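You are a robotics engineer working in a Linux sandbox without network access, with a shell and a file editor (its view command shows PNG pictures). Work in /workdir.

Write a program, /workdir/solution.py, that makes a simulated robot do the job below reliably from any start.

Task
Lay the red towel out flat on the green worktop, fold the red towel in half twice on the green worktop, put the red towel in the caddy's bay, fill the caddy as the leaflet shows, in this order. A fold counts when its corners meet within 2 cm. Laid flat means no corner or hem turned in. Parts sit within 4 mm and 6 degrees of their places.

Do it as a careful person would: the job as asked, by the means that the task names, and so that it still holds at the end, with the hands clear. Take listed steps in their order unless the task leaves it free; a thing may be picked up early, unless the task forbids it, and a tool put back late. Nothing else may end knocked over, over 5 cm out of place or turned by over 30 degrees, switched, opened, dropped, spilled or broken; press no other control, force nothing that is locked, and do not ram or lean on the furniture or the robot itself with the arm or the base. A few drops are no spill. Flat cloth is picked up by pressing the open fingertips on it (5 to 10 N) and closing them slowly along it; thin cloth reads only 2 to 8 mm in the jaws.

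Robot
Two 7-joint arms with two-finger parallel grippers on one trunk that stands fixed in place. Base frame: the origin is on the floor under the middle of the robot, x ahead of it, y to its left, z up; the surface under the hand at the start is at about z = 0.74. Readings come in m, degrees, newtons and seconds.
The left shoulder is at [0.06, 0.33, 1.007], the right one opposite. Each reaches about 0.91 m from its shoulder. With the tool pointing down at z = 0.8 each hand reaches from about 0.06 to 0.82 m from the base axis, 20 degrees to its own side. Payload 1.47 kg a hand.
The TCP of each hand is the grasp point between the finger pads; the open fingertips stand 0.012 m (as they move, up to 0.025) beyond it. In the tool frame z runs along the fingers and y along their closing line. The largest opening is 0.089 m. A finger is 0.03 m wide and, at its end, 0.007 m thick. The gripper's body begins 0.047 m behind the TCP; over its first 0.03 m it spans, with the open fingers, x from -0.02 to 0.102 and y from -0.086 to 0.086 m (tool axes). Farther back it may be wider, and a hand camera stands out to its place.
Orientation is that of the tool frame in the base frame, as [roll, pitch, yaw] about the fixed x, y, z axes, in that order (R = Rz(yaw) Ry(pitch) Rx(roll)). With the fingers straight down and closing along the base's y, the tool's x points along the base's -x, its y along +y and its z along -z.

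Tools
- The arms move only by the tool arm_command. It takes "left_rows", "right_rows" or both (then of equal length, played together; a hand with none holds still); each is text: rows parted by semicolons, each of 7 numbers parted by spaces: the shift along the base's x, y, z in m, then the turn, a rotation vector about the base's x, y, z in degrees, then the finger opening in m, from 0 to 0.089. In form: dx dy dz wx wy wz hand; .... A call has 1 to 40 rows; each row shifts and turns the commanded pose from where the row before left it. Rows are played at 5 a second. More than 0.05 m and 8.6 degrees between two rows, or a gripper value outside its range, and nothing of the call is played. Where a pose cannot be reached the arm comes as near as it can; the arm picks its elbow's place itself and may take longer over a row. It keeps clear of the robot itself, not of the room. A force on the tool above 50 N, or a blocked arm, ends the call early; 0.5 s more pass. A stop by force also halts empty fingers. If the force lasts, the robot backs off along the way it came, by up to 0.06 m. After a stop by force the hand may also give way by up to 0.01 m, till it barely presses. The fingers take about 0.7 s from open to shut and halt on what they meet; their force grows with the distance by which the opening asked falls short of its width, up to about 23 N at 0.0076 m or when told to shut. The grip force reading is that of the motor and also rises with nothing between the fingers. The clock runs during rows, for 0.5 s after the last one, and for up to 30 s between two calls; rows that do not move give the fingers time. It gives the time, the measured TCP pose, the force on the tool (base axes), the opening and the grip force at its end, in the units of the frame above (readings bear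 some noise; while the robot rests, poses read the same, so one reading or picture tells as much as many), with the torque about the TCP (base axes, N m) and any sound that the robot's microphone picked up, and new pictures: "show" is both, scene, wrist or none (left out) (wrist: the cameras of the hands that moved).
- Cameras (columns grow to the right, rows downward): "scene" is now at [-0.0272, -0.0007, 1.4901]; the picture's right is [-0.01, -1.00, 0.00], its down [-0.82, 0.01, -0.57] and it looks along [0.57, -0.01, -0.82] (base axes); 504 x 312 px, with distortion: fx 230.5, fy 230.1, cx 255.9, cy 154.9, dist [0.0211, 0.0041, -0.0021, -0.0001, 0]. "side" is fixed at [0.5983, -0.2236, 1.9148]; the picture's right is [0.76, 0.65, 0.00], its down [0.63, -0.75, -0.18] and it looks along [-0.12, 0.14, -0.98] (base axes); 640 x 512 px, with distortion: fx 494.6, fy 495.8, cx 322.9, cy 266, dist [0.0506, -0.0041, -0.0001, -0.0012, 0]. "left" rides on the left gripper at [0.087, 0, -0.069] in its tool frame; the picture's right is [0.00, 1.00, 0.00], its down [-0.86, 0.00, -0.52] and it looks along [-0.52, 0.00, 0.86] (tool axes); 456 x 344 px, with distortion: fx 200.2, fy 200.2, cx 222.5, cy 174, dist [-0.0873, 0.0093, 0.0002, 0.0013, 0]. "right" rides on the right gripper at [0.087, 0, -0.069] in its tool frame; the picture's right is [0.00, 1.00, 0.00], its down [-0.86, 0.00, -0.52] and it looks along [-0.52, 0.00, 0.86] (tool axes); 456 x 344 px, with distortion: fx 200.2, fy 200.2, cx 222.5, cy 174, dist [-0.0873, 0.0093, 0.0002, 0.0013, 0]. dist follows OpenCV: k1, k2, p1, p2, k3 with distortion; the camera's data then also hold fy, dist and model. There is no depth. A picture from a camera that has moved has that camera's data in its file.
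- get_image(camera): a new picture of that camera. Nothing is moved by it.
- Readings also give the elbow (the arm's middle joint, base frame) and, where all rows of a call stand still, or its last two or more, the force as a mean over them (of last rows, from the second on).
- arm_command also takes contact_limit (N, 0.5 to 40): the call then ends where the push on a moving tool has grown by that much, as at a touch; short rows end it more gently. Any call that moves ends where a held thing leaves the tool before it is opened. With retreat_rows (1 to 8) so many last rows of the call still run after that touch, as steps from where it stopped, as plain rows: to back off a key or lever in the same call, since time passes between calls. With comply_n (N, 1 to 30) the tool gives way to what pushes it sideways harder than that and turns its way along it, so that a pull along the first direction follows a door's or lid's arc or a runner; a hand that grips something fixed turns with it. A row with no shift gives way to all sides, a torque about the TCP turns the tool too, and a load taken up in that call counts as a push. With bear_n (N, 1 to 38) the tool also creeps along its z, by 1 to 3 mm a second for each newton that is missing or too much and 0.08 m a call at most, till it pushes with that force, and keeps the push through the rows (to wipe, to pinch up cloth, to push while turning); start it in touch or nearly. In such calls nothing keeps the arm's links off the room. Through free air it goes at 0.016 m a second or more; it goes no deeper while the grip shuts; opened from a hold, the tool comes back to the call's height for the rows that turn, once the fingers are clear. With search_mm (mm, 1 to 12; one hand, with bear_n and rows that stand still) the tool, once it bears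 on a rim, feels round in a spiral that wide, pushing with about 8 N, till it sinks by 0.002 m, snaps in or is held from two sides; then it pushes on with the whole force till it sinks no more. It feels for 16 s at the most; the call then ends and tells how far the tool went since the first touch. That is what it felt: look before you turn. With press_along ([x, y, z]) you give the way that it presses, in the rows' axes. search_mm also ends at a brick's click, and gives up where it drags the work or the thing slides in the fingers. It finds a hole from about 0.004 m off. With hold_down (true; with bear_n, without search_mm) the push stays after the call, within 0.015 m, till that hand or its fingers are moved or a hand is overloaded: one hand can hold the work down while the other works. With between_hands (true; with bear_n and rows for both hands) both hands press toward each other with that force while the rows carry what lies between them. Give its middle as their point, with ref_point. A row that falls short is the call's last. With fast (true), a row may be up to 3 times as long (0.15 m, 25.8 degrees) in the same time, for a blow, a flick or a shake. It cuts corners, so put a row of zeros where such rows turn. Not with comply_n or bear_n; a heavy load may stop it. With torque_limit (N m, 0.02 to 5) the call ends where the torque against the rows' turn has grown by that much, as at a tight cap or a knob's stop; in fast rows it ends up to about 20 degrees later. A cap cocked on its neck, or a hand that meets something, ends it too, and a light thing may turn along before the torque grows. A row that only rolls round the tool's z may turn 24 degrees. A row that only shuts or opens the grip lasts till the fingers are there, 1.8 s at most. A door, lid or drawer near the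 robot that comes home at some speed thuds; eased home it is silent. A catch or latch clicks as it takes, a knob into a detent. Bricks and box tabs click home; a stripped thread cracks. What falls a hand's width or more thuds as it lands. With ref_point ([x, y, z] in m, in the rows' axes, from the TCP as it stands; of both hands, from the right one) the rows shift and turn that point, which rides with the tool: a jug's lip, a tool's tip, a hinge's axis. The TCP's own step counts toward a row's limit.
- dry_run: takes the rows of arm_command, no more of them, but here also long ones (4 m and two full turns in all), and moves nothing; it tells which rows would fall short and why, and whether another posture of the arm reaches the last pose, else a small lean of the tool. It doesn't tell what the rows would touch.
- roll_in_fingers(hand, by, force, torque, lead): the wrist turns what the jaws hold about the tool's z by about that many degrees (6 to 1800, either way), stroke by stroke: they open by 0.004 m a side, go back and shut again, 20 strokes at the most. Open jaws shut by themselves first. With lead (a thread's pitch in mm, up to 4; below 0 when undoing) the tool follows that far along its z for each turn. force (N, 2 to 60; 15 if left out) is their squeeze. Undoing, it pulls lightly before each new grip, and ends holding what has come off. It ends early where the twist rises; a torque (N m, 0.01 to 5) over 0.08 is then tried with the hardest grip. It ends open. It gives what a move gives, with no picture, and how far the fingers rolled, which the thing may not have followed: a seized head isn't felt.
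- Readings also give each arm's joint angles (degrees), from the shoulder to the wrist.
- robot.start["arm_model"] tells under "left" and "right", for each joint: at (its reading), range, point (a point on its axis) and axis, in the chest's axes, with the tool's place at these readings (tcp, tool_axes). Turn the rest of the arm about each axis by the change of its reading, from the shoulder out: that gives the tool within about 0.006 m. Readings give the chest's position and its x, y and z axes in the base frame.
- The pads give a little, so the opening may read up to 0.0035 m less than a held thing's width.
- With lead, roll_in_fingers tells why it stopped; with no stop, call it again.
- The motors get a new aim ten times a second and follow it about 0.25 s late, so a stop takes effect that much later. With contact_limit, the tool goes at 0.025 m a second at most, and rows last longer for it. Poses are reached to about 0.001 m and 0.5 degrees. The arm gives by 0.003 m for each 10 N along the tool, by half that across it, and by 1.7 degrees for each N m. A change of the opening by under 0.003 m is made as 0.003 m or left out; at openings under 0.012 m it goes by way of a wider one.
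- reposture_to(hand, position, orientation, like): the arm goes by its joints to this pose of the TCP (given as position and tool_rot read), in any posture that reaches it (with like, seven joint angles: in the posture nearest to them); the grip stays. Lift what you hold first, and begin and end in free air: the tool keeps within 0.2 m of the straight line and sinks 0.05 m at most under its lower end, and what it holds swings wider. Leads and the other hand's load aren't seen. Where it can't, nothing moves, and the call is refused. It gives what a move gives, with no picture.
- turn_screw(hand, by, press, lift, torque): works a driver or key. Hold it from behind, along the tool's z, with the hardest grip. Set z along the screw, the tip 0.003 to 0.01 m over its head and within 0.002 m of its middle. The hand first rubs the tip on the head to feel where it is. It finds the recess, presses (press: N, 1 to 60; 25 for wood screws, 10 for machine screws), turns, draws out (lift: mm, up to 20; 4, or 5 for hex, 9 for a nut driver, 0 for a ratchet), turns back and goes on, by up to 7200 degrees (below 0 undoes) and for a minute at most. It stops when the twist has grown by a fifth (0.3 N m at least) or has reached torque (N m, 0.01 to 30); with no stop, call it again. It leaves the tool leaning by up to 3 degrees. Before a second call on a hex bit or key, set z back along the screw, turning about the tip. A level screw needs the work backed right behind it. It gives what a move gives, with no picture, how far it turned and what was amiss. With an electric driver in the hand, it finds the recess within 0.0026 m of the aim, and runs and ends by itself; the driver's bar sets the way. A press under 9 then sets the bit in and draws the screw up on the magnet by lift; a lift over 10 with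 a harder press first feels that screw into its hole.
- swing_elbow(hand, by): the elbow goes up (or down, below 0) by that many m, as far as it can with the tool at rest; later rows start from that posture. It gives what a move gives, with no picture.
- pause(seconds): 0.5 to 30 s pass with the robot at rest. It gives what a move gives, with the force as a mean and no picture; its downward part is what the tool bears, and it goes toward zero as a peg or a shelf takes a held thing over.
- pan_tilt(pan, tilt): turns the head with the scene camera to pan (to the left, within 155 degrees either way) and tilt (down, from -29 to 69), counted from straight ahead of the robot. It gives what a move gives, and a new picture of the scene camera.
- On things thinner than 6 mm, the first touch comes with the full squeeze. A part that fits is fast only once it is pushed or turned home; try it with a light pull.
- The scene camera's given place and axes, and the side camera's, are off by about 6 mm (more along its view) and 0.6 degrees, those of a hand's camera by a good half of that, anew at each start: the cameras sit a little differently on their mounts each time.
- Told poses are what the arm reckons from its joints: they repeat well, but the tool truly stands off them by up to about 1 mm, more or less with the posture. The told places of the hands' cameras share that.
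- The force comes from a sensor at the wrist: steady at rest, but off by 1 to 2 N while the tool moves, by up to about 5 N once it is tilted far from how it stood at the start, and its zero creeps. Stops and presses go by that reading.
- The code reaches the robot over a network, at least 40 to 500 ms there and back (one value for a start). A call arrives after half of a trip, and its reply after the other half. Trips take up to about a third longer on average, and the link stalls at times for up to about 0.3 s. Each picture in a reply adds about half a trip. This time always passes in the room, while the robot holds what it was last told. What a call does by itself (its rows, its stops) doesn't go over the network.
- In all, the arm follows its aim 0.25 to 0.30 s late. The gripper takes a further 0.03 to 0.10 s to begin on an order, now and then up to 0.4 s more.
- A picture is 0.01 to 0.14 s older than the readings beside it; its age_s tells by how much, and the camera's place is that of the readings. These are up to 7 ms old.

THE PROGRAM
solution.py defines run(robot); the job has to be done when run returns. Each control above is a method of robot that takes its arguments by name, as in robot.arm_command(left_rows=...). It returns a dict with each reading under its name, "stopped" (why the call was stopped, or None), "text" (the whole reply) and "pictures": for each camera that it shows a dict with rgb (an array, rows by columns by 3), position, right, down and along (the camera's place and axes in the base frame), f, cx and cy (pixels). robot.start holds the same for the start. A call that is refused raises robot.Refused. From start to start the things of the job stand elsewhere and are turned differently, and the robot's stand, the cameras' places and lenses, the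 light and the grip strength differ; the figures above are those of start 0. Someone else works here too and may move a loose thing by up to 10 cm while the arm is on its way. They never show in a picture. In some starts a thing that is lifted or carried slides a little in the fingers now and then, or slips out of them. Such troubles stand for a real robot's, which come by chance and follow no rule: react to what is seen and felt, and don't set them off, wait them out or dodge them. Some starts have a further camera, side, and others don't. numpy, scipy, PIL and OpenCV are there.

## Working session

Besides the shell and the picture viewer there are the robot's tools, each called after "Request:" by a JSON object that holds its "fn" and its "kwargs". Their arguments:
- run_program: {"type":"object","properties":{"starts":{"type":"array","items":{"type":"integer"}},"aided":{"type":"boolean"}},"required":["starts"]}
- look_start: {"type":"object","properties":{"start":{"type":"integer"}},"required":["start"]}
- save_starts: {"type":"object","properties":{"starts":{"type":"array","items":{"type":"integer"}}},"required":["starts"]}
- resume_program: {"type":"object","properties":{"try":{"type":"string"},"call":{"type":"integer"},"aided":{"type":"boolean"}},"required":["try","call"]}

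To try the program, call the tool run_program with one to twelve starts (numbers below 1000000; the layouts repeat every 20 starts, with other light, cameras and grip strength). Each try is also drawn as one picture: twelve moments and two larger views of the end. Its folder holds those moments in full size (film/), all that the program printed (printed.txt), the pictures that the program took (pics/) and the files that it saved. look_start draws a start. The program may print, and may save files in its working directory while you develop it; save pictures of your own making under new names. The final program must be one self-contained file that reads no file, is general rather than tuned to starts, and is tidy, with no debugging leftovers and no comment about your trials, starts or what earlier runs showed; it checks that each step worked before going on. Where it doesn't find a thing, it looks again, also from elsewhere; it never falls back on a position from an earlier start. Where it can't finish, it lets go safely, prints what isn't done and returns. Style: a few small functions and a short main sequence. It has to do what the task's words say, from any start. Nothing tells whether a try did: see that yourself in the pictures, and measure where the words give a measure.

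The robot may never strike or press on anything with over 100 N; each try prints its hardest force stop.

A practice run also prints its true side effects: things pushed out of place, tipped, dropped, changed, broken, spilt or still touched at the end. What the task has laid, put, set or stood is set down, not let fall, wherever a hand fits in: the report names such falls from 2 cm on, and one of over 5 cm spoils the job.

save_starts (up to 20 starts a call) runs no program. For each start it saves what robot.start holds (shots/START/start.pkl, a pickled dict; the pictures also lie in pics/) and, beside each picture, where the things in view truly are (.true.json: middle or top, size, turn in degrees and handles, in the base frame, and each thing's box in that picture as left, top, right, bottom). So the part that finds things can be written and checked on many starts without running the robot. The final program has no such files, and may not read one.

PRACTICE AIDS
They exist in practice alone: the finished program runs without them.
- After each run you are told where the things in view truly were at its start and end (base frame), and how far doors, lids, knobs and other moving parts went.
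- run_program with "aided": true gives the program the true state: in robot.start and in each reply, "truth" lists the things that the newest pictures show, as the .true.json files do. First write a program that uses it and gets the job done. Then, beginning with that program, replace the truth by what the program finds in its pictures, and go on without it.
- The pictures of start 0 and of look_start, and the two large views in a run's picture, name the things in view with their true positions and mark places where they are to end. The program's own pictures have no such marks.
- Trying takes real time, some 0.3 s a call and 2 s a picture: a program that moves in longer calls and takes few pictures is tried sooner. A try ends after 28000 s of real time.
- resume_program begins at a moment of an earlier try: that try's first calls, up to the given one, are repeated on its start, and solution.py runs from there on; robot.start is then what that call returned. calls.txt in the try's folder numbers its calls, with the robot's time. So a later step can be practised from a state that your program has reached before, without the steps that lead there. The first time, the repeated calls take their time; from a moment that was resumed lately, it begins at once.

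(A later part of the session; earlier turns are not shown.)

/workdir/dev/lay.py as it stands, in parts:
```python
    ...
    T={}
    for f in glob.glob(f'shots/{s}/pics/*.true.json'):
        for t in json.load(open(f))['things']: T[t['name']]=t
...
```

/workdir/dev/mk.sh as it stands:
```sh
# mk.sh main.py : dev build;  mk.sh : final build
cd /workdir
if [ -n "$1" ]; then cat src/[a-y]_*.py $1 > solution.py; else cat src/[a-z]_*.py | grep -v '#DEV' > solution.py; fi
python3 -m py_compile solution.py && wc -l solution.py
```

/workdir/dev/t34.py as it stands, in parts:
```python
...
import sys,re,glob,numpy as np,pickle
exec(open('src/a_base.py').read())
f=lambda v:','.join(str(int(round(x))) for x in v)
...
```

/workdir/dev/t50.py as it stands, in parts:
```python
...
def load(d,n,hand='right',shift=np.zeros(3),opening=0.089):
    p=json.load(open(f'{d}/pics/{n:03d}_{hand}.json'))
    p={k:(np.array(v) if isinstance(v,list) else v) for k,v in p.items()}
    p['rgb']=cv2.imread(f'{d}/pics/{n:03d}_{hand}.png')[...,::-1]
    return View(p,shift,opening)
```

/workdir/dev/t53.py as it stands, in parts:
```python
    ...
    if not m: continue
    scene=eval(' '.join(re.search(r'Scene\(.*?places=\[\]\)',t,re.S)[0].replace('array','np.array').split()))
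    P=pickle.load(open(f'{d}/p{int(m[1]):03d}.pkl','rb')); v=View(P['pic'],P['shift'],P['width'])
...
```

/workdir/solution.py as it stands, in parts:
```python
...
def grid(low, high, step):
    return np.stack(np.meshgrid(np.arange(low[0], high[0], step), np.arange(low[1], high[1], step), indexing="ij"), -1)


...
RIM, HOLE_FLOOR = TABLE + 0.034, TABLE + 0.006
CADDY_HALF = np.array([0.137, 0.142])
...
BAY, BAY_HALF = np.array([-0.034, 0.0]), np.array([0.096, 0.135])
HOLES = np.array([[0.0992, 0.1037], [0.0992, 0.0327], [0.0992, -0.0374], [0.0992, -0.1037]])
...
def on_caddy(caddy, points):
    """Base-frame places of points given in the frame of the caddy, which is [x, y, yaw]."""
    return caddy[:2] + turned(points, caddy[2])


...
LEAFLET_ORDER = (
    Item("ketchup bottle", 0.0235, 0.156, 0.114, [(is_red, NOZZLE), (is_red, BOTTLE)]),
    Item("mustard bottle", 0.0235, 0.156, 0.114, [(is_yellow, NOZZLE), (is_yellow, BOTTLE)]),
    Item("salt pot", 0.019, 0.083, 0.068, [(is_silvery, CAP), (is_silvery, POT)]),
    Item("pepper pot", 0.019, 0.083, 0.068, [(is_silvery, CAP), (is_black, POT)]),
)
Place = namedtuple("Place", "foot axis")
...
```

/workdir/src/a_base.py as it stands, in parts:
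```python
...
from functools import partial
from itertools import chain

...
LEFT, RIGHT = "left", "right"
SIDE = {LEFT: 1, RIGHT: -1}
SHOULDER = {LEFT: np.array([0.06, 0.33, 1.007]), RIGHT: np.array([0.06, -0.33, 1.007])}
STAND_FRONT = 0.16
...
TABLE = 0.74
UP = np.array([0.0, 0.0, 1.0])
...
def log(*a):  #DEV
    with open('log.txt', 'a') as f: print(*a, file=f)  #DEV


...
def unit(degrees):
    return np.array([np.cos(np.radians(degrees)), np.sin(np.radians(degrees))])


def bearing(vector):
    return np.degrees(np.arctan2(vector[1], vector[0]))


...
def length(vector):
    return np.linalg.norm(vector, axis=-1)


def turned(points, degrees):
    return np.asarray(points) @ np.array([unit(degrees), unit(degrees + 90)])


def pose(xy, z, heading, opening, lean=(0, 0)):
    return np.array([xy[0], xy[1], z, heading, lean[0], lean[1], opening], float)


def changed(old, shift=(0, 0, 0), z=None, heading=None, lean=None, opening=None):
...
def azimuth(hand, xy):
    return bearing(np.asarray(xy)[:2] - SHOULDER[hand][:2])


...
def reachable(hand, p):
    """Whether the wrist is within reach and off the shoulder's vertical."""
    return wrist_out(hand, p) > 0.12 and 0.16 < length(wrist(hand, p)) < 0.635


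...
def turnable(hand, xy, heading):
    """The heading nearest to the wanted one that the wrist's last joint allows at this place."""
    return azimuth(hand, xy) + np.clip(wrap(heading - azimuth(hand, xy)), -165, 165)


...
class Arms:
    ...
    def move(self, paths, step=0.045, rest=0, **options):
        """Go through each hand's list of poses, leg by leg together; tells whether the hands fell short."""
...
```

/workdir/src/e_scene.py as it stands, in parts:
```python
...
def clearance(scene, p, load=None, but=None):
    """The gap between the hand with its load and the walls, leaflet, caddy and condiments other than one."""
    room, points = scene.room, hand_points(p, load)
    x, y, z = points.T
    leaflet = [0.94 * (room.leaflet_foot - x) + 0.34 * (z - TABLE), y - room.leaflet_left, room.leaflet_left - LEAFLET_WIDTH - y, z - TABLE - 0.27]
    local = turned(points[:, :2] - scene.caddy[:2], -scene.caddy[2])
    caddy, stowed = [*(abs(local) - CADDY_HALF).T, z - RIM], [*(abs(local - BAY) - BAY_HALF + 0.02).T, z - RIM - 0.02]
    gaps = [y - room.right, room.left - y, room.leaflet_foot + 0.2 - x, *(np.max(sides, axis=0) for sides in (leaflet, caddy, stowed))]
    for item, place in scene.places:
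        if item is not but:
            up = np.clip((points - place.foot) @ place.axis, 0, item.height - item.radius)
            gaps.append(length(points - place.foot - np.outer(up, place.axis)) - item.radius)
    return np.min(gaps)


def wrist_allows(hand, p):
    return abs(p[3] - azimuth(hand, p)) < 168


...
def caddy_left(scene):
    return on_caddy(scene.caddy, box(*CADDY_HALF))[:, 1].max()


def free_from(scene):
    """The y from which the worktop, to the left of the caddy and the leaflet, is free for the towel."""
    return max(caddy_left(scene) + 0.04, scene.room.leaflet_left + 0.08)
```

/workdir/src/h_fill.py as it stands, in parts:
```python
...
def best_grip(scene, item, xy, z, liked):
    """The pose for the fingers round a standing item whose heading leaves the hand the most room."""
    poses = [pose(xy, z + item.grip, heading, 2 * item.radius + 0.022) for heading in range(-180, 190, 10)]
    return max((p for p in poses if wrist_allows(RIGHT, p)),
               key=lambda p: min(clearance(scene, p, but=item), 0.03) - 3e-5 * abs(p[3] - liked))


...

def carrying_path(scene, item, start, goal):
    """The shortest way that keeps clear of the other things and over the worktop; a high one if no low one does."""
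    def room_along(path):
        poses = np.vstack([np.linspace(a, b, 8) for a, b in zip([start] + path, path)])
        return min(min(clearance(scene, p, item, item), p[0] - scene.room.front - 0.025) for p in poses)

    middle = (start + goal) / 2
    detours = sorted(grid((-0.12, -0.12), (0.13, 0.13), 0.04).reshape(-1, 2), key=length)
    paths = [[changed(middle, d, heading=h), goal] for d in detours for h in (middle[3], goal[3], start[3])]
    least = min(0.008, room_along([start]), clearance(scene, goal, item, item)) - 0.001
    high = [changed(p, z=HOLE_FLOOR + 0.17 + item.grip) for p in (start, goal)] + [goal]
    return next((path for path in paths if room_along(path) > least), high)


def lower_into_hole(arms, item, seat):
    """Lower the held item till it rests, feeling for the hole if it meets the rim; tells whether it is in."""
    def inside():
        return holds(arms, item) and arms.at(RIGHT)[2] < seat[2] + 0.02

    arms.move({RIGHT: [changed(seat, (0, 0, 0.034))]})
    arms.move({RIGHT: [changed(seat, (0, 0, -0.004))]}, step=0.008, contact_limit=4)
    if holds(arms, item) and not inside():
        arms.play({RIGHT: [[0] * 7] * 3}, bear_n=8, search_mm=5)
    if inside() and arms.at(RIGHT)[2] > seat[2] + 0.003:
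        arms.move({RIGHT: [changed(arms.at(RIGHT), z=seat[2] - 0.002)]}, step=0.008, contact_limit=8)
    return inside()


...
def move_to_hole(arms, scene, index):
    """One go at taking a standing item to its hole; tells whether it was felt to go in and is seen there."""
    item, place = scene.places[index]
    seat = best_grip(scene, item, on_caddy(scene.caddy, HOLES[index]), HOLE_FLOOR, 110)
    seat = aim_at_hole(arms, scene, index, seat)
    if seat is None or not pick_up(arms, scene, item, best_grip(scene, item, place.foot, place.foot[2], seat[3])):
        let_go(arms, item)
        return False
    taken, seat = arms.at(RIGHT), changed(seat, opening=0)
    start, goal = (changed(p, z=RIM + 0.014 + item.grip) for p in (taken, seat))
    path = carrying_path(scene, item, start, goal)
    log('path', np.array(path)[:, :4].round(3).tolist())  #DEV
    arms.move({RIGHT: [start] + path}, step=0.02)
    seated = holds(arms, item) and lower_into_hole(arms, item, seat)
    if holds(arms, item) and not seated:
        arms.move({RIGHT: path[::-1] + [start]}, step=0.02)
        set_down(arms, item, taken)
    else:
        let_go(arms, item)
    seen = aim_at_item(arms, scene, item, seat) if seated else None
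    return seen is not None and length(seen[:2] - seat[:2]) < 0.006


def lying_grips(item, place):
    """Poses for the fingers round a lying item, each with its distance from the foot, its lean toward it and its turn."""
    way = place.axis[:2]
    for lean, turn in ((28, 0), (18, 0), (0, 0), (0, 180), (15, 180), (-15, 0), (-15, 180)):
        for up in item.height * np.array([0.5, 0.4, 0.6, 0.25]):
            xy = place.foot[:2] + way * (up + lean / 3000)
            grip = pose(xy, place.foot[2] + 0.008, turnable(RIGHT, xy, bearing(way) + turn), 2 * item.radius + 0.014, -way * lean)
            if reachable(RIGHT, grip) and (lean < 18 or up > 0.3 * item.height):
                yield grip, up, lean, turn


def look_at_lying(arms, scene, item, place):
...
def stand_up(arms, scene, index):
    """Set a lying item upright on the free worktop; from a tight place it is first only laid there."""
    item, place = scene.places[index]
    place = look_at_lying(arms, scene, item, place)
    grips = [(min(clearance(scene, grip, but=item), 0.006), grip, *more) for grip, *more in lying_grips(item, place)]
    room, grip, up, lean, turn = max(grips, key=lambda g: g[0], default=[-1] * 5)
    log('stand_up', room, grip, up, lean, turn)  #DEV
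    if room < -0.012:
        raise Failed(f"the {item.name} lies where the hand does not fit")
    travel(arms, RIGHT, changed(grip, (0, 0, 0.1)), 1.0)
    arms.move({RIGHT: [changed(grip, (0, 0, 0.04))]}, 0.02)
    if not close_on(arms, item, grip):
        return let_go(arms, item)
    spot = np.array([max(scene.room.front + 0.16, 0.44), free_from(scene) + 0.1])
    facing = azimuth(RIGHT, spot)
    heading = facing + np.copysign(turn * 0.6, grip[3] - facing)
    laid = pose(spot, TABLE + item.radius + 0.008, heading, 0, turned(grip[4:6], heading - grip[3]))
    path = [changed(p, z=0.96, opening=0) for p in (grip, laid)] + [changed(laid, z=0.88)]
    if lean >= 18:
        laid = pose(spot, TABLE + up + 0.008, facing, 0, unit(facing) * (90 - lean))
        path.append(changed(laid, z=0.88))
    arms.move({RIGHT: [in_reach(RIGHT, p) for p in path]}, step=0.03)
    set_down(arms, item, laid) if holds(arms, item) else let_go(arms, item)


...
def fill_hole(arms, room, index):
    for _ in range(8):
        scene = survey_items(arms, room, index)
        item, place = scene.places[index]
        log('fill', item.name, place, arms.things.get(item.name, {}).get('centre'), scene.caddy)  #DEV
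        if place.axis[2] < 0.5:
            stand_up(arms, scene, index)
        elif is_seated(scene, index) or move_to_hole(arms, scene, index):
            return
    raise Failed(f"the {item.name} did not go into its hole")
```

```bash
cd /workdir; cp src/h_fill.py dev/h_fill_075.py; cp src/e_scene.py dev/e_scene_075.py; python3 - <<'E'
def sub(f,a,b):
    s=open(f).read(); assert s.count(a)==1,(f,a,s.count(a)); open(f,'w').write(s.replace(a,b))
h='src/h_fill.py'
s=open(h).read()
a=s.index('def carrying_path'); b=s.index('def lower_into_hole')
s=s[:a]+'''def carrying_path(scene, item, start, goal):
    """The lowest and then the shortest way that keeps clear of the other things and over the worktop."""
    least = min(0.008, *(clearance(scene, p, item, item) for p in (start, goal))) - 0.001
    nearest = min(scene.room.front + 0.035, start[0], goal[0]) - 0.001

    def is_clear(a, b):
        poses = np.linspace(b, a, 2 + int(length(b[:3] - a[:3]) / 0.015 + abs(b[3] - a[3]) / 15))
        return all(p[0] > nearest and clearance(scene, p, item, item) > least for p in poses)

    detours = sorted(grid((-0.15, -0.15), (0.16, 0.16), 0.03).reshape(-1, 2), key=length)
    for rise in (0, 0.047):
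        first, last = (changed(p, (0, 0, rise)) for p in (start, goal))
        middle = (first + last) / 2
        for detour, headings in product(detours, ([middle[3]], [last[3]], [first[3]], [first[3], last[3]])):
            path = [first] + [changed(middle, detour, heading=heading) for heading in headings] + [last, goal]
            if all(map(is_clear, path, path[1:])):
                return path
    return [changed(p, z=HOLE_FLOOR + 0.17 + item.grip) for p in (start, goal)] + [goal]


'''+s[b:]
open(h,'w').write(s)
sub('src/a_base.py','from itertools import chain','from itertools import chain, product')
sub(h,'''    arms.move({RIGHT: [start] + path}, step=0.02)
''','''    arms.move({RIGHT: path}, step=0.02)
''')
sub(h,'''    start, goal = (changed(p, z=RIM + 0.014 + item.grip) for p in (taken, seat))
    path = carrying_path(scene, item, start, goal)
''','''    path = carrying_path(scene, item, *(changed(p, z=RIM + 0.014 + item.grip) for p in (taken, seat)))
''')
sub(h,'path[::-1] + [start]}','path[::-1]}')
sub(h,'''    """Poses for the fingers round a lying item, each with its distance from the foot, its lean toward it and its turn."""
    way = place.axis[:2]
    for lean, turn in ((28, 0), (18, 0), (0, 0), (0, 180), (15, 180), (-15, 0), (-15, 180)):
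        for up in item.height * np.array([0.5, 0.4, 0.6, 0.25]):
            xy = place.foot[:2] + way * (up + lean / 3000)
            grip = pose(xy, place.foot[2] + 0.008, turnable(RIGHT, xy, bearing(way) + turn), 2 * item.radius + 0.014, -way * lean)
            if reachable(RIGHT, grip) and (lean < 18 or up > 0.3 * item.height):
                yield grip, up, lean, turn
''','''    """Poses for the fingers round a lying item, each with its distance from the foot, its lean toward it and its turn."""
    way = place.axis[:2]
    stances = (28, 0), (18, 0), (0, 0), (0, 180), (15, 180), (-15, 0), (-15, 180)
    for roll, (lean, turn), up in product((0, 20, -20), stances, item.height * np.array([0.5, 0.4, 0.6, 0.25])):
        xy, z = place.foot[:2] + way * (up + lean / 3000), place.foot[2] + 0.008 + abs(roll) / 5000
        grip = pose(xy, z, turnable(RIGHT, xy, bearing(way) + turn), 2 * item.radius + 0.014, turned([-lean, roll], bearing(way)))
        wrist_clears_caddy = up + lean / 440 > 0.104
        if reachable(RIGHT, grip) and (lean < 18 or wrist_clears_caddy and roll == 0):
            yield grip, up, lean, turn
''')
sub(h,'spot = np.array([max(scene.room.front + 0.16, 0.44), free_from(scene) + 0.1])','spot = np.array([max(scene.room.front + 0.135, 0.41), caddy_left(scene) + 0.15])')
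sub(h,'laid = pose(spot, TABLE + item.radius + 0.008, heading,','laid = pose(spot, grip[2], heading,')
sub(h,'for _ in range(8):','for _ in range(12):')
e='src/e_scene.py'
sub(e,'''    caddy, stowed = [*(abs(local) - CADDY_HALF).T, z - RIM], [*(abs(local - BAY) - BAY_HALF + 0.02).T, z - RIM - 0.02]
''','''    caddy = [*(abs(local) - CADDY_HALF).T, z - RIM]
''')
sub(e,'(leaflet, caddy, stowed)','(leaflet, caddy)')
E
sh dev/mk.sh; cp solution.py /tmp/sol.py
cat > dev/t61.py <<'E'
import sys,json,time,glob,re; sys.path.insert(0,'/tmp')
from sol import *
rooms={}
for f in sorted(glob.glob('runs/0[67]*_start*/log.txt')):
    m=re.search(r'Scene\(.*?places=\[\]\)',open(f).read(),re.S)
    if m: rooms[int(f.split('start')[1].split('/')[0])%20]=eval(m[0].replace('array','np.array'))
for s in sorted(rooms):
    T={}
    for f in glob.glob(f'shots/{s}/pics/*.true.json'):
        d=json.load(open(f)); T.update({t['name']:t for t in (d if isinstance(d,list) else d['things'])})
    sc=rooms[s]; out=[]
    for i,item in enumerate(LEAFLET_ORDER):
        done=[(it,Place(np.append(h,HOLE_FLOOR),UP)) for it,h in zip(LEAFLET_ORDER[:i],on_caddy(sc.caddy,HOLES))]
        try: loose=[(it,Place(np.append((T[it.name].get('centre') or T[it.name]['middle'])[:2],TABLE),UP)) for it in LEAFLET_ORDER[i:]]
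        except KeyError: continue
        scene=sc._replace(places=done+loose); place=loose[0][1]
        seat=best_grip(scene,item,on_caddy(sc.caddy,HOLES[i]),HOLE_FLOOR,110); g=best_grip(scene,item,place.foot,TABLE,seat[3])
        a,b=(changed(p,z=RIM+0.014+item.grip,opening=0) for p in (g,seat))
        t=time.time(); p=np.array(carrying_path(scene,item,a,b))
        ok=all(reachable(RIGHT,q) and wrist_allows(RIGHT,q) for q in p)
        out.append(f'{(p[0,2]-a[2])*1000:3.0f} n{len(p)} {a[3]:4.0f}>{b[3]:4.0f} L{length(np.diff(p[:,:2],axis=0)).sum():.2f} {time.time()-t:3.1f}s {"" if ok else "UNREACH"}')
    print(f'{s:2}',' | '.join(out))
sc=rooms[8]; it=LEAFLET_ORDER[2]; pl=Place(np.array([0.553,-0.719,0.759]),np.array([0.866,-0.5,0]))
print(max([(min(clearance(sc,g,but=it),0.006),g,*m) for g,*m in lying_grips(it,pl)],key=lambda g:g[0]))
for s in rooms:
    sc=rooms[s]; spot=np.array([max(sc.room.front + 0.135, 0.41), caddy_left(sc) + 0.15]); w=unit(azimuth(RIGHT,spot)); r=[]
    for it in LEAFLET_ORDER[1:3]:
        pl=Place(np.append(spot-w*it.height/2,TABLE+it.radius),np.append(w,0))
        g=max([(min(clearance(sc,g,but=it),0.006),g,*m) for g,*m in lying_grips(it,pl)],key=lambda g:g[0]); r.append((g[3],reachable(RIGHT,pose(spot,TABLE+g[2]+.008,bearing(w),0,w*(90-g[3])))))
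    print(s,r,end='; ')
E
python3 dev/t61.py
```

```text
1513 solution.py
 1   0 n4   90> 110 L0.31 0.0s  |   0 n4  130> 150 L0.19 0.0s  |  47 n4  -90> 150 L0.22 0.6s  |   0 n5  -60> 150 L0.23 0.1s UNREACH
 2   0 n4  120> 110 L0.28 0.1s  |   0 n4  140> 160 L0.23 0.0s  |   0 n4  130> 160 L0.19 0.0s  |   0 n5  -10> 160 L0.20 0.1s UNREACH
 3   0 n4   60> 110 L0.27 0.0s  |   0 n4  130> 160 L0.22 0.0s  |   0 n5  -80> 160 L0.16 0.1s UNREACH |   0 n4  120> 150 L0.28 0.0s 
 4   0 n4   90> 110 L0.43 0.6s  |   0 n4  140> 160 L0.15 0.0s  |   0 n4  120> 160 L0.28 0.2s UNREACH |   0 n4  130> 160 L0.18 0.0s 
 5   0 n4  130> 110 L0.12 0.0s  |   0 n4  130> 150 L0.21 0.0s  |   0 n4  110> 150 L0.25 0.1s UNREACH |   0 n5  -90> 150 L0.21 0.1s UNREACH
 6   0 n4  110> 110 L0.20 0.0s  |   0 n4   90> 160 L0.33 0.0s  |   0 n4   90> 160 L0.33 0.0s UNREACH |   0 n4   90> 160 L0.29 0.0s UNREACH
 7   0 n4   80> 110 L0.14 0.0s  |   0 n4  130> 160 L0.17 0.0s  |   0 n5 -140> 160 L0.29 0.3s UNREACH |   0 n4  130> 160 L0.21 0.0s UNREACH
 8   0 n4  110> 110 L0.11 0.0s  |   0 n4  110> 110 L0.30 0.2s  |   0 n4 -180>  90 L0.44 0.3s  |  47 n4  110> 110 L0.42 0.6s 
 9   0 n4  110> 110 L0.21 0.0s  |   0 n4 -160>-160 L0.21 0.0s  |   0 n4 -180>-180 L0.25 0.1s  |   0 n4   80>-150 L0.30 0.0s 
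10   0 n4 -180> 110 L0.31 0.0s  |   0 n4  130> 150 L0.16 0.0s  |   0 n5 -170> 150 L0.35 0.6s UNREACH |   0 n5 -180> 150 L0.39 0.3s UNREACH
11   0 n4  110> 110 L0.14 0.0s  |   0 n4  100> 160 L0.27 0.0s  |   0 n5  -80> 170 L0.30 0.3s UNREACH |   0 n4  100> 150 L0.36 0.0s 
12   0 n4  120> 110 L0.34 0.4s  |   0 n4  150> 160 L0.14 0.0s  |   0 n5  -90> 170 L0.27 0.2s UNREACH |   0 n4  130> 150 L0.19 0.0s 
13   0 n4   90> 110 L0.33 0.0s  |   0 n4  130> 160 L0.27 0.0s  |   0 n5    0> 160 L0.30 0.2s UNREACH |   0 n4  140> 150 L0.12 0.0s 
14   0 n4  110> 110 L0.22 0.0s  |   0 n4  130> 150 L0.16 0.0s  |   0 n4  120> 160 L0.24 0.0s UNREACH |   0 n4  120> 140 L0.34 0.0s 
15  47 n4  100> 110 L0.31 1.2s  |   0 n4  140> 150 L0.11 0.0s  |   0 n5  -90> 150 L0.31 0.4s UNREACH |   0 n4  130> 150 L0.16 0.0s 
16   0 n4   90> 110 L0.18 0.0s  |   0 n4 -160>-160 L0.23 0.0s  |   0 n4 -120>-170 L0.15 0.0s  |   0 n4  130> 150 L0.26 0.0s 
17   0 n4  110> 110 L0.12 0.0s  |   0 n4  130> 160 L0.21 0.0s  |   0 n4  100> 160 L0.31 0.1s UNREACH |   0 n4  130> 150 L0.26 0.0s 
18   0 n4  140> 110 L0.21 0.0s  |   0 n4  100> 100 L0.44 0.7s  |   0 n4  -80>  90 L0.28 0.1s  |  47 n4  110> 110 L0.46 0.8s 
19   0 n4  110> 110 L0.19 0.0s  |   0 n4   90> 150 L0.25 0.0s  |   0 n5  -80> 150 L0.29 0.3s UNREACH |   0 n4  110> 150 L0.31 0.0s UNREACH
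(np.float64(-0.00025252631730343644), array([ 5.66639500e-01, -7.26875000e-01,  7.71000000e-01, -2.03073300e+02,
        2.99006578e+00, -2.48205461e+01,  5.20000000e-02]), np.float64(0.02075), -15, 180)
7 [(28, np.True_), (28, np.True_)]; 1 [(28, np.True_), (28, np.True_)]; 2 [(28, np.True_), (28, np.True_)]; 3 [(28, np.True_), (28, np.True_)]; 4 [(28, np.True_), (28, np.True_)]; 5 [(28, np.True_), (28, np.True_)]; 6 [(28, np.True_), (28, np.True_)]; 8 [(28, np.True_), (28, np.True_)]; 9 [(28, np.True_), (28, np.True_)]; 10 [(28, np.True_), (28, np.True_)]; 11 [(28, np.True_), (28, np.True_)]; 12 [(28, np.True_), (28, np.True_)]; 13 [(28, np.True_), (0, np.True_)]; 14 [(28, np.True_), (28, np.True_)]; 15 [(28, np.True_), (28, np.True_)]; 16 [(28, np.True_), (28, np.True_)]; 17 [(28, np.True_), (28, np.True_)]; 18 [(28, np.True_), (28, np.True_)]; 19 [(28, np.True_), (28, np.True_)]; 
```

```bash
cd /workdir; python3 - <<'E'
def sub(f,a,b):
    s=open(f).read(); assert s.count(a)==1,(f,a,s.count(a)); open(f,'w').write(s.replace(a,b))
h='src/h_fill.py'
sub(h,'''            path = [first] + [changed(middle, detour, heading=heading) for heading in headings] + [last, goal]
            if all(map(is_clear, path, path[1:])):
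''','''            via = [changed(middle, detour, heading=heading) for heading in headings]
            path = [first, *via, last, goal]
            if all(wrist_allows(RIGHT, p) and reachable(RIGHT, p) for p in via) and all(map(is_clear, path, path[1:])):
''')
sub(h,'max(scene.room.front + 0.135, 0.41), caddy_left(scene) + 0.15]','np.clip(scene.room.front + 0.15, 0.41, 0.49), caddy_left(scene) + 0.14]')
sub('dev/t61.py','max(sc.room.front + 0.135, 0.41), caddy_left(sc) + 0.15]','np.clip(sc.room.front + 0.15, 0.41, 0.49), caddy_left(sc) + 0.14]')
E
sh dev/mk.sh; cp solution.py /tmp/sol.py; python3 dev/t61.py | sed 's/np.True_/T/g'; python3 -m pyflakes solution.py 2>/dev/null; grep -n -E 'log\(|SNAP|pickle|#DEV' solution.py; python3 - <<'E'
import ast,re
s=open('/workdir/solution.py').read(); t=ast.parse(s)
names=[n.name for n in ast.walk(t) if isinstance(n,(ast.FunctionDef,ast.ClassDef))]+[x.id for n in t.body if isinstance(n,ast.Assign) for tg in n.targets for x in ast.walk(tg) if isinstance(x,ast.Name)]
print([n for n in names if len(re.findall(r'\b'+n+r'\b',s))<2], [n for n in set(names) if names.count(n)>1])
E
```

```text
1514 solution.py
 1   0 n4   90> 110 L0.31 0.0s  |   0 n4  130> 150 L0.19 0.0s  |  47 n4  -90> 150 L0.22 0.5s  |   0 n4  -60> 150 L0.25 0.1s 
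 2   0 n4  120> 110 L0.28 0.1s  |   0 n4  140> 160 L0.23 0.0s  |   0 n4  130> 160 L0.19 0.0s  |   0 n4  -10> 160 L0.24 0.1s 
 3   0 n4   60> 110 L0.27 0.0s  |   0 n4  130> 160 L0.22 0.0s  |   0 n4  -80> 160 L0.26 0.2s  |   0 n4  120> 150 L0.28 0.0s 
 4   0 n4   90> 110 L0.43 0.6s  |   0 n4  140> 160 L0.15 0.0s  |   0 n4  120> 160 L0.30 0.2s  |   0 n4  130> 160 L0.18 0.0s 
 5   0 n4  130> 110 L0.12 0.0s  |   0 n4  130> 150 L0.21 0.0s  |   0 n4  110> 150 L0.29 0.1s  |   0 n4  -90> 150 L0.22 0.1s 
 6   0 n4  110> 110 L0.20 0.0s  |   0 n4   90> 160 L0.33 0.0s  |   0 n4   90> 160 L0.34 0.1s  |   0 n4   90> 160 L0.30 0.0s 
 7   0 n4   80> 110 L0.14 0.0s  |   0 n4  130> 160 L0.17 0.0s  |  47 n4 -140> 160 L0.20 0.4s  |   0 n4  130> 160 L0.21 0.0s UNREACH
 8   0 n4  110> 110 L0.11 0.0s  |   0 n4  110> 110 L0.30 0.2s  |   0 n4 -180>  90 L0.44 0.3s  |  47 n4  110> 110 L0.42 0.7s 
 9   0 n4  110> 110 L0.21 0.0s  |   0 n4 -160>-160 L0.21 0.0s  |   0 n4 -180>-180 L0.25 0.1s  |   0 n4   80>-150 L0.30 0.0s 
10   0 n4 -180> 110 L0.31 0.0s  |   0 n4  130> 150 L0.16 0.0s  |  47 n4 -170> 150 L0.26 0.9s  |   0 n4 -180> 150 L0.45 0.6s 
11   0 n4  110> 110 L0.14 0.0s  |   0 n4  100> 160 L0.27 0.0s  |  47 n4  -80> 170 L0.22 0.8s  |   0 n4  100> 150 L0.36 0.0s 
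12   0 n4  120> 110 L0.34 0.4s  |   0 n4  150> 160 L0.14 0.0s  |   0 n4  -90> 170 L0.36 0.5s  |   0 n4  130> 150 L0.19 0.0s 
13   0 n4   90> 110 L0.33 0.0s  |   0 n4  130> 160 L0.27 0.0s  |  47 n4    0> 160 L0.23 0.6s  |   0 n4  140> 150 L0.12 0.0s 
14   0 n4  110> 110 L0.22 0.0s  |   0 n4  130> 150 L0.16 0.0s  |   0 n4  120> 160 L0.25 0.0s  |   0 n4  120> 140 L0.34 0.0s 
15  47 n4  100> 110 L0.31 1.2s  |   0 n4  140> 150 L0.11 0.0s  |  47 n4  -90> 150 L0.19 0.6s  |   0 n4  130> 150 L0.16 0.0s 
16   0 n4   90> 110 L0.18 0.0s  |   0 n4 -160>-160 L0.23 0.0s  |   0 n4 -120>-170 L0.15 0.0s  |   0 n4  130> 150 L0.26 0.0s 
17   0 n4  110> 110 L0.12 0.0s  |   0 n4  130> 160 L0.21 0.0s  |  47 n4  100> 160 L0.25 0.4s  |   0 n4  130> 150 L0.26 0.0s 
18   0 n4  140> 110 L0.21 0.0s  |   0 n4  100> 100 L0.44 0.8s  |   0 n4  -80>  90 L0.28 0.2s  |  47 n4  110> 110 L0.46 0.8s 
19   0 n4  110> 110 L0.19 0.0s  |   0 n4   90> 150 L0.25 0.0s  |   0 n5  -80> 150 L0.34 0.5s  |   0 n4  110> 150 L0.31 0.0s 
(np.float64(-0.00025252631730343644), array([ 5.66639500e-01, -7.26875000e-01,  7.71000000e-01, -2.03073300e+02,
        2.99006578e+00, -2.48205461e+01,  5.20000000e-02]), np.float64(0.02075), -15, 180)
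7 [(28, T), (28, T)]; 1 [(28, T), (28, T)]; 2 [(28, T), (28, T)]; 3 [(28, T), (28, T)]; 4 [(28, T), (28, T)]; 5 [(28, T), (28, T)]; 6 [(28, T), (28, T)]; 8 [(28, T), (28, T)]; 9 [(28, T), (28, T)]; 10 [(28, T), (28, T)]; 11 [(28, T), (28, T)]; 12 [(28, T), (28, T)]; 13 [(28, T), (28, T)]; 14 [(28, T), (28, T)]; 15 [(28, T), (28, T)]; 16 [(28, T), (28, T)]; 17 [(28, T), (28, T)]; 18 [(28, T), (28, T)]; 19 [(28, T), (28, T)]; 202:        tones = np.log(np.dstack([rgb[..., 0] / rgb[..., 1], rgb[..., 2] / rgb[..., 1], rgb.mean(-1)]))
[] ['jaws', '__init__']
```

```bash
cd /workdir; wc -l solution.py; grep -c DEV solution.py; python3 -c "import ast;ast.parse(open('solution.py').read())"; ls runs | tail -3
```

```text
1514 solution.py
0
075_start235
075_start238
075_start239
```

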